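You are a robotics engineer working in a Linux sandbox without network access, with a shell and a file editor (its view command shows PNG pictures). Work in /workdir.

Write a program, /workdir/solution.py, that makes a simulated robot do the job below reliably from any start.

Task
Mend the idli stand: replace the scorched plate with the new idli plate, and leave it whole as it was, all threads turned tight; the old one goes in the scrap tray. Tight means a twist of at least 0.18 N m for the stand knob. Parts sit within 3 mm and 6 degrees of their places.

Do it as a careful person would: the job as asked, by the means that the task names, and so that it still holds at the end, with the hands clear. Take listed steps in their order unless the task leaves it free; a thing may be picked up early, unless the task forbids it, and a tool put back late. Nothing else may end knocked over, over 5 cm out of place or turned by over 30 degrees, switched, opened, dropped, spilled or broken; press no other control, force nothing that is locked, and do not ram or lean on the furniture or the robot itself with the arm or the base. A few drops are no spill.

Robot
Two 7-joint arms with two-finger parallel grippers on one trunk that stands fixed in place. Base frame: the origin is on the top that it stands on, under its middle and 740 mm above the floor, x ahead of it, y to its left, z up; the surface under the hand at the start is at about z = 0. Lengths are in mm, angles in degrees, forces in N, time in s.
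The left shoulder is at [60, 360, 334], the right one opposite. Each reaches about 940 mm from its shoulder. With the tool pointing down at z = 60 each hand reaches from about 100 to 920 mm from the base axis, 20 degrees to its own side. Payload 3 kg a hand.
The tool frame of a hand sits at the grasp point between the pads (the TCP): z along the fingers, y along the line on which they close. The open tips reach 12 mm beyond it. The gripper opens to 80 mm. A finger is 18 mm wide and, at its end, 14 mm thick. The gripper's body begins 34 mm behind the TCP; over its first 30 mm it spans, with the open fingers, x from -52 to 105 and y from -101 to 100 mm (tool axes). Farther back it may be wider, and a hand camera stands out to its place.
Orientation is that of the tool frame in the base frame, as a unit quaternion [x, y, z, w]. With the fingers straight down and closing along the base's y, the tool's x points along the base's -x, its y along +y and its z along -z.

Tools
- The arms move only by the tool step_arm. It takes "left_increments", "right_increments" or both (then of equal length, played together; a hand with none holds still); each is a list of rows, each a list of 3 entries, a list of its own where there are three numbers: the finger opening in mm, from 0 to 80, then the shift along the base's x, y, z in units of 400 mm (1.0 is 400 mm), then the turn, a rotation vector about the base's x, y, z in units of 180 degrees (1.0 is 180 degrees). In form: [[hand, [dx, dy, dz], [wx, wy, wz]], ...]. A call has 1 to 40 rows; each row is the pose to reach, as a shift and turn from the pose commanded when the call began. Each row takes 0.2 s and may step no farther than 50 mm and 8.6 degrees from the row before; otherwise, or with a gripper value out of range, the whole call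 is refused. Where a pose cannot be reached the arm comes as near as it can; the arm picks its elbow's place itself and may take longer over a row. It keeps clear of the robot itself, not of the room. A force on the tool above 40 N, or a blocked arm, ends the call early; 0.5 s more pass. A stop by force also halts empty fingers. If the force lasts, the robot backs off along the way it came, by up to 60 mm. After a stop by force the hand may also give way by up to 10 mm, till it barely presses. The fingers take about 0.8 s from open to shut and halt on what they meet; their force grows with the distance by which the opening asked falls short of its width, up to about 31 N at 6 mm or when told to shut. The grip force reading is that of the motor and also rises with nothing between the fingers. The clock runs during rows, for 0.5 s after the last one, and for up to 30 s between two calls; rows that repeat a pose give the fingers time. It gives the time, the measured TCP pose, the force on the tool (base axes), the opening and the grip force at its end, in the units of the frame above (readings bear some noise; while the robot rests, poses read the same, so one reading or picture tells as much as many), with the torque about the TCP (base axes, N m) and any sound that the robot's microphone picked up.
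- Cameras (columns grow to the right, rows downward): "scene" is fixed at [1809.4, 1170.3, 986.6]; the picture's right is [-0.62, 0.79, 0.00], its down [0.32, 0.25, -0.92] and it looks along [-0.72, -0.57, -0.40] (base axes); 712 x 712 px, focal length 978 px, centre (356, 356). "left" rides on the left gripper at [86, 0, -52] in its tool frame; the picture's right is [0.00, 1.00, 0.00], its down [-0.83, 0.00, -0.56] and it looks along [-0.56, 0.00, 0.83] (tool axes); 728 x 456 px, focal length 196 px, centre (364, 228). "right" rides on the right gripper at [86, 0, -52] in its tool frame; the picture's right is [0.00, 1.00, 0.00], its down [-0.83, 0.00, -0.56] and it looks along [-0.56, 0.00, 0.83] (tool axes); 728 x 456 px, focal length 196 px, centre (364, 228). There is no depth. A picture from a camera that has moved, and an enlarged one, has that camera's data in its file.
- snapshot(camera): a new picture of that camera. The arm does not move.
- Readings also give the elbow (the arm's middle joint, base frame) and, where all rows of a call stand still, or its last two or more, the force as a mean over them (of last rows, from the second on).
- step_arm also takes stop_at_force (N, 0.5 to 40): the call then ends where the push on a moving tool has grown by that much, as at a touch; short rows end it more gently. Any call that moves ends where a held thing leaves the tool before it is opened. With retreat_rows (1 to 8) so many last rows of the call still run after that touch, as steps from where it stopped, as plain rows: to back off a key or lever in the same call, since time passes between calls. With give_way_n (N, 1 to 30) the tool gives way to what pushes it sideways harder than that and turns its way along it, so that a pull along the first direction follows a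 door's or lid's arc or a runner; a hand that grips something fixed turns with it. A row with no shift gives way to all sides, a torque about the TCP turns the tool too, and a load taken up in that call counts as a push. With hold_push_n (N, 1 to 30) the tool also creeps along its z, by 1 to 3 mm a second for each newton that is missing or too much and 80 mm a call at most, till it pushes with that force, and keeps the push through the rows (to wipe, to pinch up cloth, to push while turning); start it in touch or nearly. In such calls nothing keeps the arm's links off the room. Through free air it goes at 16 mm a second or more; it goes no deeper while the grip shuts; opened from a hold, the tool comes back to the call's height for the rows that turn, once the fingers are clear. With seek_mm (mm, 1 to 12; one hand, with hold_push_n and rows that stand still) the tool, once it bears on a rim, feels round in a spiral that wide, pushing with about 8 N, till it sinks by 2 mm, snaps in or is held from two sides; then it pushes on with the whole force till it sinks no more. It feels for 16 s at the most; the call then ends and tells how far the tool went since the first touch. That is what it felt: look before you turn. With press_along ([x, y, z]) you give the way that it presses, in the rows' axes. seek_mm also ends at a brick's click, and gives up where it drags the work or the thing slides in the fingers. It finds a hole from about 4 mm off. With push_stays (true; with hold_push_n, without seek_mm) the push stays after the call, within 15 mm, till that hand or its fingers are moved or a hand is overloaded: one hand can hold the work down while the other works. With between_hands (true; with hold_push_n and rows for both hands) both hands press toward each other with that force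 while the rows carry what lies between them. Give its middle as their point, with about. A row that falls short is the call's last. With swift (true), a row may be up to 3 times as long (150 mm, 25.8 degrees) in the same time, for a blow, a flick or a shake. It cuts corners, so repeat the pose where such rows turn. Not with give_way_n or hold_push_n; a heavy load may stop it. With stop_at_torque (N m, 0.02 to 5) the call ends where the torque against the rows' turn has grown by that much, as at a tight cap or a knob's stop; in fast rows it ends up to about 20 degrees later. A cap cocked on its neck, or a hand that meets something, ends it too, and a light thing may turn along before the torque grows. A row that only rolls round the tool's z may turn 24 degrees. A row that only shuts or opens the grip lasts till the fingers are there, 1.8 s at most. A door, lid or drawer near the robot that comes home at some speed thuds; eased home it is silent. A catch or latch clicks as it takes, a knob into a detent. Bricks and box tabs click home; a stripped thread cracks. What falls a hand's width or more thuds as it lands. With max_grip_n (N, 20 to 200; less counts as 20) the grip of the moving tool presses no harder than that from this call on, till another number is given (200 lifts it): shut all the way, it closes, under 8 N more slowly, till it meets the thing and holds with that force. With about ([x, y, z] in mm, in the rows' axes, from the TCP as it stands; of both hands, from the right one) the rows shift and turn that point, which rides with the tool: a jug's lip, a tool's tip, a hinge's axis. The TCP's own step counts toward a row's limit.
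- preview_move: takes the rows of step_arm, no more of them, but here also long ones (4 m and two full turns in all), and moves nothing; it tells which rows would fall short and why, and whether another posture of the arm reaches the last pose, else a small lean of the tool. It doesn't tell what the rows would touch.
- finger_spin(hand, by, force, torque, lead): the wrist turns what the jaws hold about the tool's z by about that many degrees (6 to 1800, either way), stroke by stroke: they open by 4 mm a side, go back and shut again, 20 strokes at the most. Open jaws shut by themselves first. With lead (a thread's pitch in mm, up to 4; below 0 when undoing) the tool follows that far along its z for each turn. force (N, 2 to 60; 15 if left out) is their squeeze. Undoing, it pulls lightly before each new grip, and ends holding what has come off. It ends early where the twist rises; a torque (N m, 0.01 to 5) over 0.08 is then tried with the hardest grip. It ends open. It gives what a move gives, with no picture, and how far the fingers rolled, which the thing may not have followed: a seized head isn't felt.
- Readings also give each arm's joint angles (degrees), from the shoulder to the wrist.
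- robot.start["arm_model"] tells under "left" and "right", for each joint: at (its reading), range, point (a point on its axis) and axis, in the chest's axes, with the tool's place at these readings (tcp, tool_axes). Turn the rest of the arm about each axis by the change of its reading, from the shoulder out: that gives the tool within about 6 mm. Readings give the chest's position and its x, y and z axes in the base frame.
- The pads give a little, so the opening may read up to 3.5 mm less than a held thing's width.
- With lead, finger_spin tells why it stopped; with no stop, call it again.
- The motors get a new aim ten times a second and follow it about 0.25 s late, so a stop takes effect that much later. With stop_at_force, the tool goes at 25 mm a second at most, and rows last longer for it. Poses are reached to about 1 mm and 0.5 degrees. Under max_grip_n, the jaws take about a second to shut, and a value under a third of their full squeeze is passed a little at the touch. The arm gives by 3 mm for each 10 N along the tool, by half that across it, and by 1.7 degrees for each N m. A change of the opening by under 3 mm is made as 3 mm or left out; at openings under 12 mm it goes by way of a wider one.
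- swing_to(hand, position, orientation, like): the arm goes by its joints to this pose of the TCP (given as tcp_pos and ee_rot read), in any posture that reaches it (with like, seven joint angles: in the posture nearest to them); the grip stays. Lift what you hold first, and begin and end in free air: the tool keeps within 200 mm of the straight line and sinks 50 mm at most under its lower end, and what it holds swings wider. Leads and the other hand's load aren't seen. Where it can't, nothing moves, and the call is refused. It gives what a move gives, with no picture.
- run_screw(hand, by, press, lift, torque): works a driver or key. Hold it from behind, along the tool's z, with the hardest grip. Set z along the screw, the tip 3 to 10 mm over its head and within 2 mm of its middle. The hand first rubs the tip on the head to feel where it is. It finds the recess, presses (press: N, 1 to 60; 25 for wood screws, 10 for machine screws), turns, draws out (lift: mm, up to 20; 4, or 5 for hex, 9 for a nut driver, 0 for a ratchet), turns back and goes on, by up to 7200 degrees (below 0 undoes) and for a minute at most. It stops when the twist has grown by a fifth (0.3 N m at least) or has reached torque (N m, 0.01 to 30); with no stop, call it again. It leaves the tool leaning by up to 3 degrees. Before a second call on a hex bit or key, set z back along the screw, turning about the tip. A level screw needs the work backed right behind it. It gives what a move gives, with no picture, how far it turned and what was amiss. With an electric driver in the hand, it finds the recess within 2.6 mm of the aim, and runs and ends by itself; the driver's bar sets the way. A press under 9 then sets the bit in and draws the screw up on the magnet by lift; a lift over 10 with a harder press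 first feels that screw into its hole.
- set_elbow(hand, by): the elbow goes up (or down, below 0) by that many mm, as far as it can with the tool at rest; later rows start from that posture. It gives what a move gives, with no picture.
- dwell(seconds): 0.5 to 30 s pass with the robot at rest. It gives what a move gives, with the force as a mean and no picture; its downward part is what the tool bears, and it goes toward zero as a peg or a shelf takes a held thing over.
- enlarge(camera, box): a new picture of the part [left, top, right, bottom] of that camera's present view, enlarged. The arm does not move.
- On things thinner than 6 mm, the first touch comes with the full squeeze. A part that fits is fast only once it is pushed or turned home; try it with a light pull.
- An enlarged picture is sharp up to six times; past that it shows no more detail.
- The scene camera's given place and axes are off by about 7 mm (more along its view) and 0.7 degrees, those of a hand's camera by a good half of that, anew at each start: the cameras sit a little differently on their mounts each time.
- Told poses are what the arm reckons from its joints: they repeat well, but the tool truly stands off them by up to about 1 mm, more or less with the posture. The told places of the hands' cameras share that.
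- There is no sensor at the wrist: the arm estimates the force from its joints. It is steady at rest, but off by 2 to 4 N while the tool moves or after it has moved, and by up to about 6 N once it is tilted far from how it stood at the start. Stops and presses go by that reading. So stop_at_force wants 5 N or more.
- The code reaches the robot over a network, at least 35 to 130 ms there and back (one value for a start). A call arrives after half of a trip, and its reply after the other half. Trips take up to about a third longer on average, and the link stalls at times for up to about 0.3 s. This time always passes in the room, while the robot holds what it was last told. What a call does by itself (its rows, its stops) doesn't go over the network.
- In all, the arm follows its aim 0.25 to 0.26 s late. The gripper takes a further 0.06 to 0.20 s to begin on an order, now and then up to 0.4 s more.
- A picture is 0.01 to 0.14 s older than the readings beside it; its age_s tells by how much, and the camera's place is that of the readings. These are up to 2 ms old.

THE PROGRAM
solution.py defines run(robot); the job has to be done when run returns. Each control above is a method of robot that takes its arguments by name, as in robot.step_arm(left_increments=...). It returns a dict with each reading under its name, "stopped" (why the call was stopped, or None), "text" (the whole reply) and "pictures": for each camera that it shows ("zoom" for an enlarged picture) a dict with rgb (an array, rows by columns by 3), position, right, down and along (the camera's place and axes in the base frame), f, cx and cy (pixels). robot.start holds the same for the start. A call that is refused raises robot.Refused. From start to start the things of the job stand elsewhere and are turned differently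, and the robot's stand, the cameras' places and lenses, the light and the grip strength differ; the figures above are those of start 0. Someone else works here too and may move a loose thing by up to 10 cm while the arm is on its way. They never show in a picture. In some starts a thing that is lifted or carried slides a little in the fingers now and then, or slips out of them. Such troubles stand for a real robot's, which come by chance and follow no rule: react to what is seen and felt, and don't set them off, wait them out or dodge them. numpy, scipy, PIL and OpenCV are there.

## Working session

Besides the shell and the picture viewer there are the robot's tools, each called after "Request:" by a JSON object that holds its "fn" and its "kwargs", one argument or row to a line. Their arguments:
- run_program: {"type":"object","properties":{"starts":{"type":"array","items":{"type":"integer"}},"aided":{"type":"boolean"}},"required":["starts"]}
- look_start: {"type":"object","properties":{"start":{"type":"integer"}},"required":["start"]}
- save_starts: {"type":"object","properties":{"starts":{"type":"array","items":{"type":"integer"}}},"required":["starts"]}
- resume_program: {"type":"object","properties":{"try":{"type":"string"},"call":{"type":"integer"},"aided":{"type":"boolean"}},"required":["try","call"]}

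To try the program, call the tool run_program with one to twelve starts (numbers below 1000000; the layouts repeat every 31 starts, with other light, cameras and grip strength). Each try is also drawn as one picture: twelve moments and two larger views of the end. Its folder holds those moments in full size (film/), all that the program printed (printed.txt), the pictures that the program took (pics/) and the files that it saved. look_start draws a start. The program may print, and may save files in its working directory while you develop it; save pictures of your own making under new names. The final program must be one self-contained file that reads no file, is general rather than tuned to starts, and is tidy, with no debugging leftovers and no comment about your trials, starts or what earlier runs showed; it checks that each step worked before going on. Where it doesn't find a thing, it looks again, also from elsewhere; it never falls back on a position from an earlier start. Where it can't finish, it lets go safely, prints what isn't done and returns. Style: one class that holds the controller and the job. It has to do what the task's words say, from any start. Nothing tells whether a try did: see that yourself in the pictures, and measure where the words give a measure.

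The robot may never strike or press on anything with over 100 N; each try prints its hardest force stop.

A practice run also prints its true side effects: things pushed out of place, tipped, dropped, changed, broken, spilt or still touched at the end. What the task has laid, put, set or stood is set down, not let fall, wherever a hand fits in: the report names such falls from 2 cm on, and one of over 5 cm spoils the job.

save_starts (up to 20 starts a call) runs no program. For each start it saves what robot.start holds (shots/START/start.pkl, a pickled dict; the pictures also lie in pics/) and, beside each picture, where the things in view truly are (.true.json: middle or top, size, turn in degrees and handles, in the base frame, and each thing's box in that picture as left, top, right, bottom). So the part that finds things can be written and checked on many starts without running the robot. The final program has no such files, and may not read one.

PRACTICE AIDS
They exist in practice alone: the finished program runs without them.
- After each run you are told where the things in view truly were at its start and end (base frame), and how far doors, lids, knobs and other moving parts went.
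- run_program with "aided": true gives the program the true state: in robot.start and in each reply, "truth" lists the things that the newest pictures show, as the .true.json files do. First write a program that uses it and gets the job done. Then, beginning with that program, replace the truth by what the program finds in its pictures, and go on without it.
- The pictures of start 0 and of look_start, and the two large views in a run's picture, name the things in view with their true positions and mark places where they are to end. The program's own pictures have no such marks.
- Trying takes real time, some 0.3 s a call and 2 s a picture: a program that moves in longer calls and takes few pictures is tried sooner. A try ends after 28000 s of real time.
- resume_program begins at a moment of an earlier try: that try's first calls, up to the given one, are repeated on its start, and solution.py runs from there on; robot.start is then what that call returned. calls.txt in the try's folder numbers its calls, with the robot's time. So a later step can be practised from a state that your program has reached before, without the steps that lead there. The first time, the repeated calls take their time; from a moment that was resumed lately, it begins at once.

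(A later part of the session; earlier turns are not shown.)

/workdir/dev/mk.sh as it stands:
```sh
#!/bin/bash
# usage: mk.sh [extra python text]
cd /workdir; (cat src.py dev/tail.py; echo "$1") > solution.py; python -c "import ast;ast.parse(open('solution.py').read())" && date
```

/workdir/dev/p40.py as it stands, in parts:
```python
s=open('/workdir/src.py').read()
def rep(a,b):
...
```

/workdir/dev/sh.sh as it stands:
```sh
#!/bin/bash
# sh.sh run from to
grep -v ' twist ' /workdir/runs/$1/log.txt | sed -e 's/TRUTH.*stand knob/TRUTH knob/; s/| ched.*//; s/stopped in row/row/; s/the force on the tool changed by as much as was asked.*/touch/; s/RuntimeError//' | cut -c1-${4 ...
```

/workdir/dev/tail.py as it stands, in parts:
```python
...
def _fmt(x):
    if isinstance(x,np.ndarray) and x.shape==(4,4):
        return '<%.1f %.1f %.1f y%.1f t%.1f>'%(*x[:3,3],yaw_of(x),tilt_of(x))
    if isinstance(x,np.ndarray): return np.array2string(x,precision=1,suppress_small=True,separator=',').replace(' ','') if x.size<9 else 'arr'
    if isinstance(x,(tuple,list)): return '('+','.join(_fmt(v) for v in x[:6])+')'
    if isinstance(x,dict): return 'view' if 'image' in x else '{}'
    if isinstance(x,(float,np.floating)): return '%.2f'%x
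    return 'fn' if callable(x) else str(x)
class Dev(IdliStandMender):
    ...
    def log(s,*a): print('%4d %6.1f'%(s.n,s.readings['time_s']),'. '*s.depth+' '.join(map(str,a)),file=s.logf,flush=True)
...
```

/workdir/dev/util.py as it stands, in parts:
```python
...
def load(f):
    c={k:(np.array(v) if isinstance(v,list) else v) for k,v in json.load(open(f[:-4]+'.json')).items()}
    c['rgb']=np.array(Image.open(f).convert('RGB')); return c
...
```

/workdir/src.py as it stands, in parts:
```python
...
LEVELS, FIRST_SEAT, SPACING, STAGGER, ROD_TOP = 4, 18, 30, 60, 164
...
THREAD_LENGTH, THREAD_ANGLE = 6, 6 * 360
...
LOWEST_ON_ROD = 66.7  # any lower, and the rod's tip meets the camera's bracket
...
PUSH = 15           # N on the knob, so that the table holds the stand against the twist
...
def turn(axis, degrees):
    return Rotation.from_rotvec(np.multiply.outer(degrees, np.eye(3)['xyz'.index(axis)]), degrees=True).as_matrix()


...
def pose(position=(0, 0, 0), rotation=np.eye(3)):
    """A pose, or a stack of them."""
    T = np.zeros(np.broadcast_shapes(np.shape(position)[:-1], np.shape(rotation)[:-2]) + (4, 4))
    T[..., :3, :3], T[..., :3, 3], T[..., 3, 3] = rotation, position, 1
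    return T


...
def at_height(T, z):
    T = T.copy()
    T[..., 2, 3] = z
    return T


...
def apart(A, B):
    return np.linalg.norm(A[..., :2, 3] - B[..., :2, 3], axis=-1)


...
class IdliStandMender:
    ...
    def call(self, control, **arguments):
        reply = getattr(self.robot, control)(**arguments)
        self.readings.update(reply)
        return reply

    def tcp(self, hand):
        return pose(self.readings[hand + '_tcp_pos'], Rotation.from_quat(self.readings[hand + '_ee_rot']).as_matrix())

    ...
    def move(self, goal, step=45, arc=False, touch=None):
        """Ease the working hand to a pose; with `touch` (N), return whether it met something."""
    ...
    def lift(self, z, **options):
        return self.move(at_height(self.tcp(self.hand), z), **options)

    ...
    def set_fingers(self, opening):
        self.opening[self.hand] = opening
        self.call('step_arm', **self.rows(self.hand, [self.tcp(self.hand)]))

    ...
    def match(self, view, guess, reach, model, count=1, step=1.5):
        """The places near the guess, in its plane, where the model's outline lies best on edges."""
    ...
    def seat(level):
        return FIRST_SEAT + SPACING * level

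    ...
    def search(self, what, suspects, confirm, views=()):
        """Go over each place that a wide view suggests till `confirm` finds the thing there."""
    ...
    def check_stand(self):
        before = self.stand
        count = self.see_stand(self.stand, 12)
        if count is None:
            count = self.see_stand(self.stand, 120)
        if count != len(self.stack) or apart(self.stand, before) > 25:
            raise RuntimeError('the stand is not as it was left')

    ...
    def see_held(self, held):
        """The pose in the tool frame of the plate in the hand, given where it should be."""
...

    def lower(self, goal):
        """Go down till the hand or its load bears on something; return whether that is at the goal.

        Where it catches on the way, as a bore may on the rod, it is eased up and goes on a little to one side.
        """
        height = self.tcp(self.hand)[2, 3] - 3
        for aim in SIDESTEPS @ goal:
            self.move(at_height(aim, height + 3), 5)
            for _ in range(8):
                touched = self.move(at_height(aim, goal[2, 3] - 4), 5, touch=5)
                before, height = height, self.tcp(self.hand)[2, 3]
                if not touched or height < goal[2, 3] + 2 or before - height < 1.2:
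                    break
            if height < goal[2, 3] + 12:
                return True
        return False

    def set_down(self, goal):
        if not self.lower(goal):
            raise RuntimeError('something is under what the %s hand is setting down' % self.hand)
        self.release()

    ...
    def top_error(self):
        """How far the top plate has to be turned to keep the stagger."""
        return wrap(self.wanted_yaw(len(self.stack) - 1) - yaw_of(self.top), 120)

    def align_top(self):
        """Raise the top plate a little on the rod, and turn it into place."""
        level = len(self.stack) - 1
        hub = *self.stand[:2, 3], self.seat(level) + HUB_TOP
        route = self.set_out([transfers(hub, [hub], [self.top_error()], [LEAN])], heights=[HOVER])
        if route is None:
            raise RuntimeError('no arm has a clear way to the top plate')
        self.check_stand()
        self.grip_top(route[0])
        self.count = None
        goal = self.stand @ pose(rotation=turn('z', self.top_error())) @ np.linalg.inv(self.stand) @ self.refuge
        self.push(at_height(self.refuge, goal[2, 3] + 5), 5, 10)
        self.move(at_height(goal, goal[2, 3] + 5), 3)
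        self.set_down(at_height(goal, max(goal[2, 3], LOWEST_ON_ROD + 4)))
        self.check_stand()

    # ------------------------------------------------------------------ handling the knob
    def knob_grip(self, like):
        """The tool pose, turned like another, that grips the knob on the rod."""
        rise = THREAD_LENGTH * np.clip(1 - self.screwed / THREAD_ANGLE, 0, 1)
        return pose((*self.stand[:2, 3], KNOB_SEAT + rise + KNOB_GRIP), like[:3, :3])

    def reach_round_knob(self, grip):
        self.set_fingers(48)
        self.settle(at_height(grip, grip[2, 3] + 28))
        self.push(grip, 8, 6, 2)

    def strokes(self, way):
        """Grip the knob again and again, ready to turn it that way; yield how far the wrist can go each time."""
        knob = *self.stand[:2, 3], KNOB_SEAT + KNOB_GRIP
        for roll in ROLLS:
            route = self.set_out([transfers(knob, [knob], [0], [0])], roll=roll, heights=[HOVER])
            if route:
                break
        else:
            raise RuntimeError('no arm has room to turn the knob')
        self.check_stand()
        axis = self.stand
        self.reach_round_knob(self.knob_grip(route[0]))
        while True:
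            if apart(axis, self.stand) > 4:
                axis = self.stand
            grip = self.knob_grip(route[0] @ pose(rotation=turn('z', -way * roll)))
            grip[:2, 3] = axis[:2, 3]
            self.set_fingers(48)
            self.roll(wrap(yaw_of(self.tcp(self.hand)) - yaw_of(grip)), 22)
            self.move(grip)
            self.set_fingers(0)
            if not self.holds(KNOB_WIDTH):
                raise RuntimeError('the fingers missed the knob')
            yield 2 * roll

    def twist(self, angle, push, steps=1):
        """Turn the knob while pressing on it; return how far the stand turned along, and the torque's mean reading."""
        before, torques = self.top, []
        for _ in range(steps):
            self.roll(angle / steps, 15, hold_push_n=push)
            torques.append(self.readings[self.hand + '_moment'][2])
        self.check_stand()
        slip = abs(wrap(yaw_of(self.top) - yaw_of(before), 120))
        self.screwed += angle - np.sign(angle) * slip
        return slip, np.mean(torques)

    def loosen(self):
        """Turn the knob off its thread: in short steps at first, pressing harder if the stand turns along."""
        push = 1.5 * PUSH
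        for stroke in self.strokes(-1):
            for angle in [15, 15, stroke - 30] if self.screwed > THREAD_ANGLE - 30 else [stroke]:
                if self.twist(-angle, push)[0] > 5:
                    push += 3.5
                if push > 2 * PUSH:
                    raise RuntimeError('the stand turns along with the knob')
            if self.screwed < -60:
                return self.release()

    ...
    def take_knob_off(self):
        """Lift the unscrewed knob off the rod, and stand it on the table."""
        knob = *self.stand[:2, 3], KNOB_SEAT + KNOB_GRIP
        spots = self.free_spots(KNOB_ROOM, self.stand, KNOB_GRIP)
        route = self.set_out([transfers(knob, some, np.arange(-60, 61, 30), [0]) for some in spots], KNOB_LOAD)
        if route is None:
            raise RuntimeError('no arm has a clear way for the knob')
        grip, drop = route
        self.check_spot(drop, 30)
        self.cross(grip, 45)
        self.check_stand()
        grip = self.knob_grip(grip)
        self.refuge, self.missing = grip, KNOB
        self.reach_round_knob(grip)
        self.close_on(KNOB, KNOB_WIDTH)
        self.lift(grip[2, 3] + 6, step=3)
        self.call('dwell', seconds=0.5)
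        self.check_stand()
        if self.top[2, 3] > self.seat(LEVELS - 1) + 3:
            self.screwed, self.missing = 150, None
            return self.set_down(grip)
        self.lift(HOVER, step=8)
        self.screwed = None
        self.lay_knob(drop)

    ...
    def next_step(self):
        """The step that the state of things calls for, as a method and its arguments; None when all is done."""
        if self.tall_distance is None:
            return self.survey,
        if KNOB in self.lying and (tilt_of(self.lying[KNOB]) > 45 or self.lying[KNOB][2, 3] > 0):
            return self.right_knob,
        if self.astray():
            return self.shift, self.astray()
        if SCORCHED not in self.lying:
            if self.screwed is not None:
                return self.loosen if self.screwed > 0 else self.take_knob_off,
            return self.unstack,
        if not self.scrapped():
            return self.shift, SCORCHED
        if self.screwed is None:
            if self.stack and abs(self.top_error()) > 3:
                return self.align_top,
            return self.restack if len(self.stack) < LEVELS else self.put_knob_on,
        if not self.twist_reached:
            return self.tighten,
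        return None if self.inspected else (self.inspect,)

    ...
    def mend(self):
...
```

```bash
cd /workdir; cat > dev/p41.py <<'E'
s=open('/workdir/src.py').read()
def rep(a,b):
    global s
    assert s.count(a)==1,(s.count(a),a)
    s=s.replace(a,b)
rep('''    def align_top(self):
        """Raise the top plate a little on the rod, and turn it into place."""
''','''    def top_gap(self):
        return self.top[2, 3] - self.seat(len(self.stack) - 1)

    def align_top(self):
        """Raise the top plate a little on the rod, turn it into place and seat it."""
''')
rep('''        self.set_down(at_height(goal, max(goal[2, 3], LOWEST_ON_ROD + 4)))
        self.check_stand()
''','''        self.set_down(at_height(goal, max(goal[2, 3] - self.top_gap(), LOWEST_ON_ROD + 4)))
        self.check_stand()
''')
rep('''            if self.stack and abs(self.top_error()) > 3:
''','''            if self.stack and (abs(self.top_error()) > 3 or self.top_gap() > 4):
''')
rep('''        if self.top[2, 3] > self.seat(LEVELS - 1) + 3:
''','''        if self.top_gap() > 3:
''')
open('/workdir/src.py','w').write(s)
E
python dev/p41.py
cat > dev/h7.py <<'E'
RESUME='/workdir/runs/038_start97/state_499.pkl'
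def HOOK(d):
    d.hand='right'; d.opening['right']=0
    d.lying.pop('plate 3'); d.missing='plate 3'
    d.refuge=at_height(d.tcp('right'),115.8)
    d.set_down(d.refuge)
    d.stack.append('plate 3'); d.missing=None
    d.check_stand()
    d.mend()
E
dev/mk.sh "$(cat dev/h7.py)"
```

```text
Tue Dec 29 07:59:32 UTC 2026
```

Request:
{"fn": "resume_program", "kwargs": {
  "try": "038_start97",
  "call": 529,
  "aided": true
}}

```text
start 97: the program ran to its end; ended at 792 s after 39 calls; force stops 0; side effects: is plate2 is still touched; picture: runs/042_start97/film.png
truly, at the start (base frame, mm): idli stand foot middle [132.0, -186.0, 82.0], turned -95.0 degrees; idli plate middle [252.0, -2.0, 21.0], turned -107.0 degrees; idli plate middle [132.0, -186.0, 69.0], turned -36.0 degrees; idli plate middle [132.0, -185.0, 99.0], turned -95.0 degrees; idli plate middle [133.0, -186.0, 129.0], turned -35.0 degrees; stand knob middle [132.0, -186.0, 163.0], turned -95.0 degrees; scorched plate middle [132.0, -186.0, 39.0], turned -95.0 degrees; scrap top [311.0, -436.0, 4.0], turned -119.0 degrees; scrap tray middle [311.0, -436.0, 14.0], turned -119.0 degrees; idli stand leaflet middle [648.0, -247.0, 133.0], turned -83.0 degrees
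truly, at the end (base frame, mm): idli stand foot middle [137.0, -197.0, 82.0], turned -82.0 degrees; idli plate middle [138.0, -196.0, 39.0], turned -82.0 degrees; idli plate middle [138.0, -196.0, 69.0], turned 100.0 degrees; idli plate middle [138.0, -198.0, 144.0], turned -79.0 degrees; idli plate middle [429.0, 47.0, 21.0], turned -15.0 degrees; stand knob middle [324.0, -201.0, 13.0], turned -10.0 degrees; scorched plate middle [312.0, -436.0, 25.0], turned -111.0 degrees; scrap top [311.0, -437.0, 4.0], turned -119.0 degrees; scrap tray middle [311.0, -437.0, 14.0], turned -119.0 degrees
FAILED
```

```bash
cd /workdir; r=$(ls runs | tail -1); dev/sh.sh $r 0 9999 170 | tail -50; grep twist runs/$r/log.txt | tail -12 | cut -c1-150
```

```text
 501  743.4 STOP step_arm right [136.1, -193.9, 173.6] F [-0.7, -0.6, -0.6] M [0.01, -0.23, 0.2] w 20.2 row 6 (right hand): touch
 502  745.3 STOP step_arm right [136.5, -192.9, 171.0] F [-1.0, 0.4, -0.5] M [0.18, -0.21, 0.13] w 20.2 row 5 (right hand): touch
 503  746.9 STOP step_arm right [136.3, -192.6, 169.6] F [-1.2, 0.0, -0.8] M [0.15, -0.31, 0.03] w 20.2 row 4 (right hand): touch
 504  748.4 STOP step_arm right [136.3, -192.6, 168.8] F [-1.1, -1.1, 0.2] M [0.06, -0.25, 0.15] w 20.2 row 3 (right hand): touch
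 506  750.6 STOP step_arm right [137.7, -193.0, 169.4] F [-1.4, -1.1, 0.3] M [0.08, -0.22, 0.14] w 20.2 row 5 (right hand): touch
 508  753.1 STOP step_arm right [136.5, -193.0, 169.1] F [-0.1, 0.8, -1.5] M [0.03, -0.14, 0.02] w 20.2 row 5 (right hand): touch
 510  755.6 STOP step_arm right [135.6, -192.4, 168.8] F [0.0, 0.7, -2.2] M [0.18, -0.2, -0.02] w 20.2 row 5 (right hand): touch
 512  758.1 STOP step_arm right [135.3, -193.5, 168.6] F [2.2, 2.5, 1.1] M [-0.47, -0.03, 0.2] w 20.2 row 5 (right hand): touch
 514  761.0 STOP step_arm right [136.5, -195.1, 169.3] F [2.0, 2.2, -0.2] M [0.21, -0.01, -0.02] w 20.2 row 5 (right hand): touch
 516  763.5 STOP step_arm right [137.0, -194.5, 170.6] F [1.5, 1.0, -1.1] M [0.35, -0.23, 0.06] w 20.2 row 4 (right hand): touch
 518  765.9 STOP step_arm right [138.7, -193.8, 169.9] F [-1.2, 0.3, -2.0] M [-0.02, -0.3, 0.12] w 20.2 row 5 (right hand): touch
 520  768.5 STOP step_arm right [138.7, -192.0, 156.8] F [-0.2, -1.2, -2.1] M [0.09, -0.1, 0.03] w 20.2 row 9 (right hand): touch
 521  770.8 STOP step_arm right [138.2, -192.1, 143.7] F [-0.7, 0.4, -1.3] M [-0.08, -0.08, 0.26] w 20.2 row 7 (right hand): touch
 522  772.8 STOP step_arm right [138.5, -191.7, 143.7] F [-1.5, -0.5, -0.4] M [0.07, -0.16, 0.22] w 20.2 row 3 (right hand): touch
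 524  774.9 STOP step_arm right [136.2, -190.4, 143.7] F [-1.1, -0.3, -0.7] M [0.07, -0.21, 0.15] w 20.2 row 4 (right hand): touch
 526  777.2 STOP step_arm right [135.2, -191.2, 145.2] F [0.3, 1.2, -1.6] M [-0.07, -0.18, 0.16] w 20.2 row 3 (right hand): touch
 528  779.4 STOP step_arm right [134.1, -191.5, 147.7] F [0.8, 1.4, -1.2] M [-0.02, -0.32, 0.05] w 20.2 row 4 (right hand): touch
 530  781.7 STOP step_arm right [133.9, -192.2, 150.7] F [-1.0, 2.8, -1.5] M [-0.1, -0.3, 0.1] w 20.2 row 3 (right hand): touch
 532  784.0 STOP step_arm right [135.4, -193.4, 153.2] F [0.5, 0.8, -2.2] M [-0.01, -0.07, 0.0] w 20.2 row 4 (right hand): touch
 534  786.3 STOP step_arm right [136.1, -194.2, 155.8] F [0.7, 4.8, -2.5] M [-0.06, -0.14, -0.01] w 20.2 row 4 (right hand): touch
 536  788.6 STOP step_arm right [138.7, -195.6, 158.4] F [-1.0, 3.7, -3.7] M [0.19, 0.01, -0.2] w 20.2 row 4 (right hand): touch
 538  790.9 STOP step_arm right [138.6, -195.9, 160.8] F [-0.1, 1.9, -3.3] M [0.14, -0.31, 0.24] w 20.2 row 3 (right hand): touch
 538  792.2 Traceback (most recent call last):
: something is under what the right hand is setting down

 538  792.2 time_s: 792.2 | left_tcp_pos: [100.1, 1020.1, 420.1] | left_ee_rot: [-0.679, 0.734, 0.002, 0.0] | left_wrist_force: [-0.4, -1.1, -0.3] | left_moment: [0.07, 0
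```

```bash
cd /workdir; cat > dev/h7.py <<'E'
RESUME='/workdir/runs/038_start97/state_499.pkl'
def HOOK(d):
    d.hand='right'; d.opening['right']=0
    T=d.tcp('right')
    plate=pose((134.6,-195.6,180.7-37.8),turn('z',-49.5))
    held=np.linalg.inv(T)@plate
    def show(tag):
        h=d.see_held(held); P=d.tcp('right')@h
        tr=[t for t in d.robot.snapshot(camera='right')['truth'] if t.get('centre') and abs(t['centre'][0]-135)<10]
        print(tag,_fmt(d.tcp('right')),_fmt(P),np.degrees(P[:2,2]).round(1),'q%.2f'%d.q,[(t['name'][-5:],t['centre'],t.get('tilt')) for t in tr if t['centre'][2]>75])
    show('start')
    for k in range(3):
        d.move(at_height(T,128),5,touch=5); d.call('dwell',seconds=0.5); show('down')
    d.move(at_height(T,128),5,touch=15); d.call('dwell',seconds=0.5); show('down15')
    d.move(at_height(T,200),5); d.call('dwell',seconds=0.5); show('up')
E
dev/mk.sh "$(cat dev/h7.py)"
```

```text
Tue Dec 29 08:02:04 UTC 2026
```

Request:
{"fn": "resume_program", "kwargs": {
  "try": "038_start97",
  "call": 529,
  "aided": true
}}

```text
start 97: the program ran to its end; ended at 759 s after 22 calls; force stops 0; side effects: is plate2 is still touched; picture: runs/043_start97/film.png
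truly, at the start (base frame, mm): idli stand foot middle [132.0, -186.0, 82.0], turned -95.0 degrees; idli plate middle [252.0, -2.0, 21.0], turned -107.0 degrees; idli plate middle [132.0, -186.0, 69.0], turned -36.0 degrees; idli plate middle [132.0, -185.0, 99.0], turned -95.0 degrees; idli plate middle [133.0, -186.0, 129.0], turned -35.0 degrees; stand knob middle [132.0, -186.0, 163.0], turned -95.0 degrees; scorched plate middle [132.0, -186.0, 39.0], turned -95.0 degrees; scrap top [311.0, -436.0, 4.0], turned -119.0 degrees; scrap tray middle [311.0, -436.0, 14.0], turned -119.0 degrees; idli stand leaflet middle [648.0, -247.0, 133.0], turned -83.0 degrees
truly, at the end (base frame, mm): idli stand foot middle [134.0, -197.0, 82.0], turned -81.0 degrees; idli plate middle [135.0, -196.0, 39.0], turned -81.0 degrees; idli plate middle [135.0, -196.0, 69.0], turned 100.0 degrees; idli plate middle [134.0, -199.0, 182.0], turned -78.0 degrees; idli plate middle [429.0, 47.0, 21.0], turned -15.0 degrees; stand knob middle [324.0, -201.0, 13.0], turned -10.0 degrees; scorched plate middle [312.0, -436.0, 25.0], turned -111.0 degrees; scrap top [311.0, -437.0, 4.0], turned -119.0 degrees; scrap tray middle [311.0, -437.0, 14.0], turned -119.0 degrees
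start <136.4 -193.7 180.7 y56.5 t137.8> <135.2 -196.3 142.8 y-49.5 t0.1> [-0.  -0.1] q0.66 [(' foot', [134.0, -195.0, 82.0], 0), ('plate', [135.0, -196.0, 164.0], 0)]
down <136.3 -193.6 173.6 y56.5 t137.8> <134.8 -196.8 135.9 y-49.3 t0.9> [0.4 0.8] q0.67 [(' foot', [134.0, -195.0, 82.0], 0), ('plate', [134.0, -196.0, 157.0], 1)]
down <136.1 -192.9 171.8 y56.4 t137.3> <133.9 -197.8 134.0 y-48.9 t3.5> [1.8 3. ] q0.67 [(' foot', [134.0, -196.0, 82.0], 0), ('plate', [134.0, -196.0, 155.0], 3)]
down <135.9 -192.7 169.9 y56.4 t137.6> <133.6 -197.6 132.2 y-48.8 t3.7> [1.9 3.2] q0.66 [(' foot', [134.0, -196.0, 82.0], 0), ('plate', [134.0, -196.0, 153.0], 4)]
down15 <136.2 -192.3 164.4 y56.2 t137.3> <132.6 -198.3 127.1 y-49.0 t7.0> [4.  5.7] q0.67 [(' foot', [134.0, -196.0, 82.0], 0), ('plate', [133.0, -196.0, 148.0], 7)]
up <136.3 -194.9 199.2 y56.6 t138.3> <133.0 -200.9 161.7 y-48.7 t6.1> [3.2 5.1] q0.68 [(' foot', [134.0, -197.0, 82.0], 0), ('plate', [134.0, -199.0, 182.0], 6)]
```

```bash
cd /workdir; grep -E 'twist|see_stand|TRUTH|> ' runs/037_start97/log.txt | sed -e 's/| idli plate.*//' | cut -c1-150 | awk '$1<215' | grep -v calibrate | head -70
```

```text
   0    0.0 > survey
  21   45.1 . > search_stand (view,view,view,view)
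  24   52.3 . . see_stand r -> 4 <133.8 -184.2 106.6 y-5.5 t0.1> False q0.88
  67  117.0 . > search_plate (view,view,view,view)
  72  126.8 . search_tray l -> <315.8 -432.4 4.0 y-0.0 t0.0>
  73  126.8 TRUTH stand foot [132, -186, 82] y-95 t0 
  73  126.8 > loosen
  77  132.8 . set_out l -> (<133.9 -186.7 167.0 y-75.0 t180.0>,<133.9 -186.7 167.0 y-75.0 t180.0>) [ 68   9  15 125  -3  46  10]
  78  132.8 . see_stand l -> 4 <133.0 -185.9 108.6 y-5.6 t0.2> False q0.54
  89  144.9 . see_stand l -> 4 <133.0 -186.9 108.3 y-4.7 t0.5> False q0.56
  89  144.9 . twist l -> (0.91,-0.01) <132.1 -186.4 167.0 y-134.6 t179.5> 29.9 40.1
  91  146.7 . see_stand l -> 4 <132.9 -188.4 108.3 y-3.6 t0.4> False q0.54
  91  146.7 . twist l -> (1.08,-0.17) <131.9 -187.7 167.1 y-119.7 t179.5> 29.9 40.2
  93  150.1 . see_stand l -> 4 <132.9 -189.6 108.7 y-3.4 t0.2> False q0.58
  93  150.1 . twist l -> (0.19,-0.14) <130.7 -188.6 167.1 y0.5 t179.1> 29.9 40.3
  99  159.1 . see_stand l -> 4 <132.4 -189.8 108.7 y-2.7 t0.2> False q0.58
  99  159.1 . twist l -> (0.70,-0.19) <129.4 -188.7 167.3 y0.3 t179.7> 29.9 39.7
 105  168.6 . see_stand l -> 4 <133.2 -192.1 108.8 y1.8 t0.3> False q0.58
 105  168.6 . twist l -> (4.45,-0.01) <129.8 -191.0 168.1 y0.3 t179.5> 29.2 39.8
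 111  178.5 . see_stand l -> 4 <134.0 -193.8 108.6 y1.7 t0.2> False q0.58
 111  178.5 . twist l -> (0.07,-0.08) <133.4 -193.3 168.6 y0.1 t180.0> 28.4 40.0
 117  188.1 . see_stand l -> 4 <133.9 -193.8 108.5 y2.2 t0.3> False q0.62
 117  188.1 . twist l -> (0.48,-0.09) <132.7 -193.2 168.9 y0.6 t179.5> 29.2 40.1
 123  197.8 . see_stand l -> 4 <133.8 -193.9 108.5 y2.2 t0.3> False q0.61
 123  197.8 . twist l -> (0.01,-0.19) <132.3 -193.2 169.6 y0.1 t179.7> 29.5 40.3
 129  206.9 . see_stand l -> 4 <133.6 -193.5 108.4 y2.2 t0.2> False q0.59
 129  206.9 . twist l -> (0.03,-0.10) <132.2 -193.2 169.7 y-0.0 t179.8> 29.9 40.5
 135  216.4 . see_stand l -> 4 <134.0 -195.5 108.6 y2.4 t0.3> False q0.63
 135  216.4 . twist l -> (0.18,0.03) <131.7 -194.8 170.0 y-0.1 t179.7> 29.9 39.5
 141  225.8 . see_stand l -> 4 <132.4 -193.8 108.6 y3.9 t0.2> False q0.59
 141  225.8 . twist l -> (1.52,-0.15) <131.2 -193.5 170.8 y0.3 t179.7> 29.5 40.5
 147  236.1 . see_stand l -> 4 <132.7 -195.1 108.6 y5.1 t0.3> False q0.62
 147  236.1 . twist l -> (1.21,-0.24) <130.9 -194.5 170.7 y0.5 t179.3> 28.8 39.8
 153  245.2 . see_stand l -> 4 <132.0 -193.8 108.7 y4.9 t0.3> False q0.60
 153  245.2 . twist l -> (0.18,-0.18) <130.4 -193.4 171.5 y-0.0 t179.7> 29.2 40.7
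 159  254.6 . see_stand l -> 4 <132.6 -195.2 108.7 y5.4 t0.3> False q0.63
 159  254.6 . twist l -> (0.43,-0.12) <130.1 -194.8 171.4 y-0.1 t179.6> 29.5 40.4
 165  264.3 . see_stand l -> 4 <133.0 -196.0 108.7 y7.2 t0.3> False q0.65
 165  264.3 . twist l -> (1.84,-0.33) <130.3 -195.8 172.3 y0.2 t179.7> 29.9 39.6
 171  274.2 . see_stand l -> 4 <132.4 -195.6 108.9 y8.6 t0.2> False q0.66
 171  274.2 . twist l -> (1.39,-0.17) <130.1 -195.1 172.5 y0.2 t179.7> 29.9 40.4
 177  283.6 . see_stand l -> 4 <132.0 -195.2 108.5 y10.5 t0.3> False q0.63
 177  283.6 . twist l -> (1.89,-0.21) <131.1 -194.9 172.2 y0.2 t179.6> 29.5 39.9
 182  288.4 . ! loosen RuntimeError('the left hand fell short of its goal') at ['loosen', 'release', 'rise', 'move'] <131.3 -193.6 202.1 y25.4 t179.5>
 182  288.4 > recover
 210  296.0 . ! recover RuntimeError('the left hand fell short of its goal') at ['recover', 'go_over', 'take_turn', 'park', 'swing', 'rise', 'lift', '
 210  296.0 > recover
```

```bash
cd /workdir; python - <<'E'
import glob,json,numpy as np
rows=[]
for s in range(31):
    got={}
    for f in glob.glob('shots/%d/pics/*.true.json'%s):
        j=json.load(open(f))
        L=j if isinstance(j,list) else j.get('things',j)
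        for t in L:
            c=t.get('centre') or t.get('middle')
            if c and 'foot' in t['name']: got['foot']=c
            if c and t['name']=='stand knob' and 'foot' not in got: got['foot']=c
    c=np.array(got.get('foot',[np.nan]*3))[:2]
    rows.append((min(np.linalg.norm(c-(60,360)),np.linalg.norm(c-(60,-360))),np.linalg.norm(c),s,c))
for r in sorted(rows,key=lambda r:r[0])[:12]: print('%.0f %.0f'%r[:2],r[2],r[3])
print(sorted((round(r[1]),r[2]) for r in rows)[:6])
E
python - <<'E'
import glob,re,numpy as np
for f in sorted(glob.glob('/workdir/runs/03[0-7]*/log.txt')):
    L=open(f).read().split('\n'); cur=None; out=[]
    for l in L:
        m=re.match(r' *\d+ +\S+ > (\w+)',l)
        if m:
            if cur and len(P)>3: out.append('%s %.0f/%.0f'%(cur,np.linalg.norm(np.array(P[-1][:2])-P[0][:2]),(P[-1][2]-P[0][2]+60)%120-60))
            cur=m[1] if m[1] in('loosen','tighten') else None; P=[]
        m=re.search(r'see_stand \w -> 4 <(\S+) (\S+) \S+ y(\S+)',l)
        if m and cur: P.append([float(m[i]) for i in (1,2,3)])
    if out: print(f.split('/')[-2],out)
E
```

```text
188 228 4 [ 132. -186.]
189 183 30 [ 64. 171.]
206 237 6 [157. 178.]
219 228 26 [158. 164.]
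224 346 29 [249. 240.]
224 308 18 [ 226. -209.]
237 219 9 [163. 147.]
239 293 27 [225. 187.]
244 229 19 [177. 146.]
263 319 1 [258. 187.]
285 245 7 [214. 120.]
286 272 5 [236. 135.]
[(183, 30), (219, 9), (228, 4), (228, 26), (229, 19), (237, 6)]
032_start30 ['tighten 1/-9']
033_start65 ['loosen 8/19']
033_start66 ['loosen 1/8', 'tighten 3/-19']
033_start74 ['loosen 1/2', 'tighten 2/-12']
033_start75 ['loosen 5/10', 'tighten 2/-12']
033_start76 ['loosen 5/13', 'tighten 2/-18']
033_start78 ['loosen 0/3', 'tighten 4/-41']
033_start81 ['loosen 8/16', 'tighten 2/-7']
033_start82 ['loosen 5/7', 'tighten 2/-40']
033_start83 ['loosen 2/7', 'tighten 2/-15']
033_start84 ['loosen 5/16', 'tighten 2/-17']
033_start85 ['loosen 2/6', 'tighten 5/-17']
033_start90 ['loosen 3/-3']
036_start65 ['tighten 4/-12']
037_start105 ['loosen 1/4', 'tighten 5/-15']
037_start107 ['loosen 9/15', 'tighten 2/-30']
037_start109 ['loosen 1/8', 'tighten 2/-16']
037_start113 ['loosen 10/11', 'tighten 0/-21']
037_start116 ['loosen 3/7', 'tighten 3/-9']
037_start86 ['loosen 2/9', 'tighten 3/-29']
037_start87 ['loosen 1/6', 'tighten 3/-20']
037_start89 ['loosen 10/12', 'tighten 2/-11']
037_start90 ['loosen 3/-2']
037_start91 ['loosen 2/10', 'tighten 3/-19']
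037_start96 ['loosen 3/11', 'tighten 8/-28', 'tighten 3/-22']
037_start97 ['loosen 9/16']
```

```bash
cd /workdir; cat > dev/p42.py <<'E'
s=open('/workdir/src.py').read()
def rep(a,b):
    global s
    assert s.count(a)==1,(s.count(a),a)
    s=s.replace(a,b)
a=s.index('    def lower(self, goal):'); b=s.index('    def set_down(self, goal):')
s=s[:a]+'''    def lower(self, goal):
        """Go straight down till the hand or its load bears on something; return whether that is at the goal."""
        height = self.tcp(self.hand)[2, 3]
        for z, step, touch in ((min(goal[2, 3] + 15, height), 10, 10), (goal[2, 3] - 4, 5, 5)):
            for _ in range(8):
                touched = self.move(at_height(goal, z), step, touch=touch)
                before, height = height, self.tcp(self.hand)[2, 3]
                if not touched or height < goal[2, 3] + 2 or before - height < 1.2:
                    break
        return height < goal[2, 3] + 15

'''+s[b:]
rep('''        axis = self.stand
        self.reach_round_knob(self.knob_grip(route[0]))
        while True:
            if apart(axis, self.stand) > 4:
                axis = self.stand
            grip = self.knob_grip(route[0] @ pose(rotation=turn('z', -way * roll)))
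            grip[:2, 3] = axis[:2, 3]
            self.set_fingers(48)
''','''        home = self.stand
        self.reach_round_knob(self.knob_grip(route[0]))
        while True:
            grip = self.knob_grip(route[0] @ pose(rotation=turn('z', -way * roll)))
            strayed = apart(home, self.stand) > 3
            grip[:2, 3] = (self.stand if strayed else home)[:2, 3]
            self.set_fingers(48)
''')
rep('''                raise RuntimeError('the fingers missed the knob')
            yield 2 * roll
''','''                raise RuntimeError('the fingers missed the knob')
            if strayed and self.screwed > 300:
                self.carry_stand(home)
            yield 2 * roll

    def carry_stand(self, place):
        """Lift the stand a little by its knob, and set it down at a place nearby."""
        goal = pose((place - self.stand)[:3, 3]) @ self.tcp(self.hand)
        self.lift(goal[2, 3] + 5, step=3)
        self.move(at_height(goal, goal[2, 3] + 5), 3)
        self.move(goal, 3)
        self.check_stand()
''')
rep('''        push = 1.5 * PUSH
        for stroke in self.strokes(-1):
            for angle in [15, 15, stroke - 30] if self.screwed > THREAD_ANGLE - 30 else [stroke]:
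                if self.twist(-angle, push)[0] > 5:
                    push += 3.5
                if push > 2 * PUSH:
                    raise RuntimeError('the stand turns along with the knob')
''','''        extra = 0
        for stroke in self.strokes(-1):
            tight = self.screwed > THREAD_ANGLE - 30
            for angle in [15, 15, stroke - 30] if tight else [stroke]:
                if self.twist(-angle, PUSH * (1.5 if tight else 0.7) + extra)[0] > 5:
                    extra += 3.5
                if extra > PUSH * (0.5 if tight else 1):
                    raise RuntimeError('the stand turns along with the knob')
''')
open('/workdir/src.py','w').write(s)
E
python dev/p42.py; dev/mk.sh "MOST_TROUBLES=5"
```

```text
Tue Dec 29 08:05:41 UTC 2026
```

Request:
{"fn": "run_program", "kwargs": {
  "starts": [97,90,128,121,123,99,102,119,112,106,94,95],
  "aided": true
}}

```text
start 97: the program ran to its end; ended at 1082 s after 744 calls; force stops 0; side effects: none; picture: runs/044_start97/film.png
truly, at the start (base frame, mm): idli stand foot middle [132.0, -186.0, 82.0], turned -95.0 degrees; idli plate middle [252.0, -2.0, 21.0], turned -107.0 degrees; idli plate middle [132.0, -186.0, 69.0], turned -36.0 degrees; idli plate middle [132.0, -185.0, 99.0], turned -95.0 degrees; idli plate middle [133.0, -186.0, 129.0], turned -35.0 degrees; stand knob middle [132.0, -186.0, 163.0], turned -95.0 degrees; scorched plate middle [132.0, -186.0, 39.0], turned -95.0 degrees; scrap top [311.0, -436.0, 4.0], turned -119.0 degrees; scrap tray middle [311.0, -436.0, 14.0], turned -119.0 degrees; idli stand leaflet middle [648.0, -247.0, 133.0], turned -83.0 degrees
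truly, at the end (base frame, mm): idli stand foot middle [139.0, -196.0, 82.0], turned -83.0 degrees; idli plate middle [139.0, -196.0, 39.0], turned -84.0 degrees; idli plate middle [139.0, -196.0, 69.0], turned -144.0 degrees; idli plate middle [139.0, -196.0, 99.0], turned -84.0 degrees; idli plate middle [139.0, -196.0, 129.0], turned -25.0 degrees; stand knob middle [139.0, -196.0, 163.0], turned -46.0 degrees; scorched plate middle [312.0, -436.0, 25.0], turned -121.0 degrees; scrap top [311.0, -437.0, 4.0], turned -119.0 degrees
Done: the stand is mended, its knob tightened with about 0.37 N m.

start 90: the program ran to its end; ended at 1205 s after 797 calls; force stops 0; side effects: none; picture: runs/044_start90/film.png
truly, at the start (base frame, mm): idli stand foot middle [312.0, 192.0, 82.0], turned -65.0 degrees; idli plate middle [268.0, 308.0, 28.0], turned -106.0 degrees; idli plate middle [311.0, 192.0, 69.0], turned -5.0 degrees; idli plate middle [311.0, 192.0, 99.0], turned -65.0 degrees; idli plate middle [311.0, 192.0, 129.0], turned -5.0 degrees; stand knob middle [312.0, 192.0, 163.0], turned -65.0 degrees; scorched plate middle [311.0, 192.0, 39.0], turned -65.0 degrees; scrap top [311.0, -195.0, 4.0], turned -79.0 degrees; idli stand leaflet middle [540.0, 167.0, 133.0], turned -94.0 degrees
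truly, at the end (base frame, mm): idli stand foot middle [311.0, 197.0, 82.0], turned -74.0 degrees; idli plate middle [311.0, 197.0, 39.0], turned -79.0 degrees; idli plate middle [311.0, 197.0, 69.0], turned -19.0 degrees; idli plate middle [311.0, 198.0, 99.0], turned 161.0 degrees; idli plate middle [311.0, 198.0, 129.0], turned -19.0 degrees; stand knob middle [311.0, 197.0, 163.0], turned -42.0 degrees; scorched plate middle [313.0, -194.0, 25.0], turned -125.0 degrees; scrap top [311.0, -195.0, 4.0], turned -79.0 degrees
shift: something is in the way of the left hand
Done: the stand is mended, its knob tightened with about 0.42 N m.

start 128: the program ran to its end; ended at 1109 s after 743 calls; force stops 0; side effects: none; picture: runs/044_start128/film.png
truly, at the start (base frame, mm): idli stand foot middle [132.0, -186.0, 82.0], turned -95.0 degrees; idli plate middle [252.0, -2.0, 21.0], turned -107.0 degrees; idli plate middle [132.0, -186.0, 69.0], turned -36.0 degrees; idli plate middle [132.0, -185.0, 99.0], turned -95.0 degrees; idli plate middle [133.0, -186.0, 129.0], turned -35.0 degrees; stand knob middle [132.0, -186.0, 163.0], turned -95.0 degrees; scorched plate middle [132.0, -186.0, 39.0], turned -95.0 degrees; scrap top [311.0, -436.0, 4.0], turned -119.0 degrees; scrap tray middle [311.0, -436.0, 14.0], turned -119.0 degrees; idli stand leaflet middle [648.0, -247.0, 133.0], turned -83.0 degrees
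truly, at the end (base frame, mm): idli plate middle [134.0, -186.0, 39.0], turned -104.0 degrees; idli plate middle [133.0, -187.0, 69.0], turned 76.0 degrees; idli plate middle [134.0, -187.0, 99.0], turned -104.0 degrees; idli plate middle [134.0, -187.0, 129.0], turned -44.0 degrees; stand knob middle [133.0, -187.0, 163.0], turned -76.0 degrees; scorched plate middle [312.0, -436.0, 25.0], turned -117.0 degrees; scrap top [311.0, -437.0, 4.0], turned -119.0 degrees
Done: the stand is mended, its knob tightened with about 0.55 N m.

start 121: the program ran to its end; ended at 1176 s after 794 calls; force stops 0; side effects: none; picture: runs/044_start121/film.png
truly, at the start (base frame, mm): idli stand foot middle [312.0, 192.0, 82.0], turned -65.0 degrees; idli plate middle [268.0, 308.0, 28.0], turned -106.0 degrees; idli plate middle [311.0, 192.0, 69.0], turned -5.0 degrees; idli plate middle [311.0, 192.0, 99.0], turned -65.0 degrees; idli plate middle [311.0, 192.0, 129.0], turned -5.0 degrees; stand knob middle [312.0, 192.0, 163.0], turned -65.0 degrees; scorched plate middle [311.0, 192.0, 39.0], turned -65.0 degrees; scrap top [311.0, -195.0, 4.0], turned -79.0 degrees; idli stand leaflet middle [540.0, 167.0, 133.0], turned -94.0 degrees
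truly, at the end (base frame, mm): idli stand foot middle [309.0, 194.0, 82.0], turned -80.0 degrees; idli plate middle [309.0, 194.0, 39.0], turned -88.0 degrees; idli plate middle [309.0, 195.0, 69.0], turned -29.0 degrees; idli plate middle [308.0, 194.0, 99.0], turned -89.0 degrees; idli plate middle [308.0, 194.0, 129.0], turned -30.0 degrees; stand knob middle [309.0, 194.0, 163.0], turned -50.0 degrees; scorched plate middle [312.0, -193.0, 25.0], turned -165.0 degrees; scrap top [311.0, -195.0, 4.0], turned -79.0 degrees
shift: something is in the way of the left hand
Done: the stand is mended, its knob tightened with about 0.45 N m.

start 123: the program ran to its end; ended at 1228 s after 809 calls; force stops 0; side effects: none; picture: runs/044_start123/film.png
truly, at the start (base frame, mm): idli plate middle [220.0, 276.0, 21.0], turned -87.0 degrees; idli plate middle [64.0, 170.0, 69.0], turned -79.0 degrees; idli plate middle [64.0, 170.0, 99.0], turned -139.0 degrees; idli plate middle [64.0, 170.0, 129.0], turned -79.0 degrees; stand knob middle [64.0, 171.0, 163.0], turned -139.0 degrees; scorched plate middle [64.0, 171.0, 39.0], turned -139.0 degrees; scrap top [259.0, -240.0, 4.0], turned -80.0 degrees; idli stand leaflet middle [599.0, 10.0, 133.0], turned -96.0 degrees
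truly, at the end (base frame, mm): idli plate middle [65.0, 175.0, 39.0], turned -145.0 degrees; idli plate middle [66.0, 175.0, 69.0], turned -84.0 degrees; idli plate middle [66.0, 174.0, 99.0], turned -149.0 degrees; idli plate middle [66.0, 174.0, 129.0], turned 33.0 degrees; stand knob middle [66.0, 174.0, 163.0], turned -140.0 degrees; scorched plate middle [260.0, -242.0, 25.0], turned -30.0 degrees; scrap top [260.0, -240.0, 4.0], turned -80.0 degrees
restack: the left hand stopped in row 6 (left hand): the held thing left the tool; the commanded pose is now the measured one
restack: the new plate is not where it was
Done: the stand is mended, its knob tightened with about 0.40 N m.

start 99: the program ran to its end; ended at 1176 s after 759 calls; force stops 0; side effects: none; picture: runs/044_start99/film.png
truly, at the start (base frame, mm): idli stand foot middle [156.0, 178.0, 82.0], turned -131.0 degrees; idli plate middle [265.0, 414.0, 21.0], turned -88.0 degrees; idli plate middle [157.0, 178.0, 69.0], turned -72.0 degrees; idli plate middle [157.0, 178.0, 99.0], turned -131.0 degrees; idli plate middle [157.0, 178.0, 129.0], turned -71.0 degrees; stand knob middle [156.0, 178.0, 163.0], turned -131.0 degrees; scorched plate middle [156.0, 178.0, 39.0], turned -131.0 degrees; scrap top [288.0, -79.0, 4.0], turned -101.0 degrees; idli stand leaflet middle [605.0, 23.0, 133.0], turned -80.0 degrees
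truly, at the end (base frame, mm): idli stand foot middle [161.0, 179.0, 82.0], turned -130.0 degrees; idli plate middle [161.0, 179.0, 39.0], turned -130.0 degrees; idli plate middle [161.0, 180.0, 69.0], turned -70.0 degrees; idli plate middle [161.0, 179.0, 99.0], turned -130.0 degrees; idli plate middle [160.0, 178.0, 129.0], turned -71.0 degrees; stand knob middle [161.0, 179.0, 163.0], turned -95.0 degrees; scorched plate middle [289.0, -79.0, 25.0], turned -127.0 degrees; scrap top [288.0, -79.0, 4.0], turned -101.0 degrees
Done: the stand is mended, its knob tightened with about 0.56 N m.

start 102: the program ran to its end; ended at 1149 s after 787 calls; force stops 0; side effects: none; picture: runs/044_start102/film.png
truly, at the start (base frame, mm): idli stand foot middle [163.0, 147.0, 82.0], turned -131.0 degrees; idli plate middle [358.0, 357.0, 21.0], turned -100.0 degrees; idli plate middle [163.0, 146.0, 69.0], turned -71.0 degrees; idli plate middle [164.0, 147.0, 99.0], turned -131.0 degrees; idli plate middle [164.0, 146.0, 129.0], turned -71.0 degrees; stand knob middle [163.0, 147.0, 163.0], turned -131.0 degrees; scorched plate middle [163.0, 147.0, 39.0], turned -131.0 degrees; scrap top [260.0, -141.0, 4.0], turned -69.0 degrees; idli stand leaflet middle [603.0, 44.0, 133.0], turned -93.0 degrees; scrap tray middle [260.0, -141.0, 14.0], turned -69.0 degrees
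truly, at the end (base frame, mm): idli stand foot middle [167.0, 148.0, 82.0], turned -129.0 degrees; idli plate middle [167.0, 148.0, 39.0], turned -129.0 degrees; idli plate middle [168.0, 149.0, 69.0], turned -69.0 degrees; idli plate middle [168.0, 148.0, 99.0], turned -130.0 degrees; idli plate middle [168.0, 148.0, 129.0], turned -70.0 degrees; stand knob middle [167.0, 148.0, 163.0], turned -111.0 degrees; scorched plate middle [262.0, -141.0, 25.0], turned -124.0 degrees; scrap top [260.0, -141.0, 4.0], turned -69.0 degrees
put knob on: the fingers missed the knob
Done: the stand is mended, its knob tightened with about 0.49 N m.

start 119: the program ran to its end; ended at 1098 s after 755 calls; force stops 0; side effects: none; picture: runs/044_start119/film.png
truly, at the start (base frame, mm): idli stand foot middle [158.0, 164.0, 82.0], turned -143.0 degrees; idli plate middle [337.0, 288.0, 21.0], turned -107.0 degrees; idli plate middle [158.0, 164.0, 69.0], turned -83.0 degrees; idli plate middle [158.0, 164.0, 99.0], turned -143.0 degrees; idli plate middle [158.0, 163.0, 129.0], turned -83.0 degrees; stand knob middle [158.0, 164.0, 163.0], turned -143.0 degrees; scorched plate middle [158.0, 164.0, 39.0], turned -143.0 degrees; scrap top [295.0, -114.0, 4.0], turned -75.0 degrees; idli stand leaflet middle [591.0, 86.0, 133.0], turned -99.0 degrees; scrap tray middle [295.0, -114.0, 14.0], turned -75.0 degrees
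truly, at the end (base frame, mm): idli stand foot middle [167.0, 168.0, 82.0], turned -124.0 degrees; idli plate middle [166.0, 167.0, 39.0], turned -125.0 degrees; idli plate middle [166.0, 167.0, 69.0], turned -65.0 degrees; idli plate middle [167.0, 167.0, 99.0], turned -125.0 degrees; idli plate middle [167.0, 167.0, 129.0], turned -65.0 degrees; stand knob middle [167.0, 168.0, 163.0], turned -100.0 degrees; scorched plate middle [297.0, -115.0, 25.0], turned -125.0 degrees; scrap top [295.0, -114.0, 4.0], turned -75.0 degrees
Done: the stand is mended, its knob tightened with about 0.42 N m.

start 112: the program ran to its end; ended at 1081 s after 744 calls; force stops 0; side effects: none; picture: runs/044_start112/film.png
truly, at the start (base frame, mm): idli stand foot middle [177.0, 146.0, 82.0], turned -82.0 degrees; idli plate middle [256.0, 401.0, 21.0], turned -107.0 degrees; idli plate middle [177.0, 146.0, 69.0], turned -22.0 degrees; idli plate middle [178.0, 146.0, 99.0], turned -82.0 degrees; idli plate middle [178.0, 146.0, 129.0], turned -22.0 degrees; stand knob middle [177.0, 146.0, 163.0], turned -82.0 degrees; scorched plate middle [177.0, 146.0, 39.0], turned -82.0 degrees; idli stand leaflet middle [593.0, 264.0, 133.0], turned -94.0 degrees
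truly, at the end (base frame, mm): idli stand foot middle [184.0, 149.0, 82.0], turned -92.0 degrees; idli plate middle [183.0, 149.0, 39.0], turned -92.0 degrees; idli plate middle [183.0, 149.0, 69.0], turned -152.0 degrees; idli plate middle [184.0, 149.0, 99.0], turned 28.0 degrees; idli plate middle [184.0, 149.0, 129.0], turned -32.0 degrees; stand knob middle [184.0, 149.0, 163.0], turned -28.0 degrees; scorched plate middle [219.0, -109.0, 25.0], turned -75.0 degrees; scrap top [218.0, -109.0, 4.0], turned -59.0 degrees
Done: the stand is mended, its knob tightened with about 0.42 N m.

start 106: the program ran to its end; ended at 1211 s after 828 calls; force stops 0; side effects: none; picture: runs/044_start106/film.png
truly, at the start (base frame, mm): idli stand foot middle [321.0, 104.0, 82.0], turned -65.0 degrees; idli plate middle [345.0, 268.0, 21.0], turned 29.0 degrees; idli plate middle [321.0, 104.0, 69.0], turned 18.0 degrees; idli plate middle [322.0, 104.0, 99.0], turned -31.0 degrees; idli plate middle [321.0, 104.0, 129.0], turned 29.0 degrees; stand knob middle [321.0, 104.0, 163.0], turned -64.0 degrees; scorched plate middle [322.0, 104.0, 39.0], turned -32.0 degrees; idli stand leaflet middle [659.0, 3.0, 133.0], turned -98.0 degrees
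truly, at the end (base frame, mm): idli stand foot middle [320.0, 100.0, 82.0], turned -71.0 degrees; idli plate middle [320.0, 100.0, 39.0], turned -37.0 degrees; idli plate middle [319.0, 100.0, 69.0], turned 22.0 degrees; idli plate middle [319.0, 100.0, 99.0], turned -38.0 degrees; idli plate middle [320.0, 100.0, 129.0], turned 22.0 degrees; stand knob middle [320.0, 100.0, 163.0], turned -38.0 degrees; scorched plate middle [301.0, -154.0, 25.0], turned -31.0 degrees; scrap top [301.0, -154.0, 4.0], turned -102.0 degrees
put knob on: the fingers missed the knob
Done: the stand is mended, its knob tightened with about 0.42 N m.

start 94: the program ran to its end; ended at 1326 s after 929 calls; force stops 0; side effects: none; picture: runs/044_start94/film.png
truly, at the start (base frame, mm): idli stand foot middle [258.0, 187.0, 82.0], turned -145.0 degrees; idli plate middle [358.0, 203.0, 21.0], turned -153.0 degrees; idli plate middle [259.0, 187.0, 69.0], turned -75.0 degrees; idli plate middle [259.0, 187.0, 99.0], turned -134.0 degrees; idli plate middle [259.0, 187.0, 129.0], turned -73.0 degrees; stand knob middle [258.0, 187.0, 163.0], turned -125.0 degrees; scorched plate middle [258.0, 187.0, 39.0], turned -127.0 degrees; scrap top [237.0, -123.0, 4.0], turned -54.0 degrees; idli stand leaflet middle [651.0, 0.0, 133.0], turned -99.0 degrees; scrap tray middle [237.0, -123.0, 14.0], turned -54.0 degrees
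truly, at the end (base frame, mm): idli stand foot middle [266.0, 189.0, 82.0], turned -128.0 degrees; idli plate middle [266.0, 188.0, 39.0], turned -121.0 degrees; idli plate middle [266.0, 189.0, 69.0], turned -61.0 degrees; idli plate middle [266.0, 188.0, 99.0], turned -122.0 degrees; idli plate middle [266.0, 188.0, 129.0], turned -62.0 degrees; stand knob middle [266.0, 189.0, 163.0], turned -77.0 degrees; scorched plate middle [238.0, -123.0, 25.0], turned -122.0 degrees; scrap top [237.0, -123.0, 4.0], turned -54.0 degrees
restack: the left hand stopped in row 5 (left hand): the held thing left the tool; the commanded pose is now the measured one
restack: the plate 4 is not where it was
restack: the left hand stopped in row 10 (left hand): the held thing left the tool; the commanded pose is now the measured one
restack: the left hand stopped in row 9 (left hand): the held thing left the tool; the commanded pose is now the measured one
Done: the stand is mended, its knob tightened with about 0.40 N m.

start 95: the program ran to its end; ended at 515 s after 346 calls; force stops 0; side effects: none; picture: runs/044_start95/film.png
truly, at the start (base frame, mm): idli stand foot middle [322.0, -223.0, 82.0], turned 70.0 degrees; idli plate middle [260.0, -318.0, 24.0], turned 115.0 degrees; idli plate middle [321.0, -223.0, 69.0], turned 130.0 degrees; idli plate middle [322.0, -223.0, 99.0], turned 70.0 degrees; idli plate middle [322.0, -222.0, 129.0], turned 130.0 degrees; stand knob middle [322.0, -223.0, 163.0], turned 70.0 degrees; scorched plate middle [321.0, -223.0, 39.0], turned 69.0 degrees; scrap top [188.0, 70.0, 4.0], turned 88.0 degrees
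truly, at the end (base frame, mm): idli stand foot middle [322.0, -222.0, 82.0], turned 72.0 degrees; idli plate middle [259.0, -320.0, 23.0], turned 114.0 degrees; idli plate middle [322.0, -222.0, 70.0], turned 130.0 degrees; idli plate middle [289.0, 291.0, 21.0], turned -165.0 degrees; idli plate middle [220.0, -586.0, 21.0], turned 135.0 degrees; stand knob middle [394.0, 46.0, 13.0], turned 153.0 degrees; scorched plate middle [322.0, -222.0, 40.0], turned 69.0 degrees; scrap top [188.0, 70.0, 4.0], turned 88.0 degrees
unstack: the table has no room left
unstack: the table has no room left
unstack: the table has no room left
unstack: the table has no room left
unstack: the table has no room left
unstack: the table has no room left
Not done: the scorched plate is not in the scrap tray; the new plate is not on the stand; the stand lacks plates; the knob has not been screwed on tight; the work has not been looked over.
```

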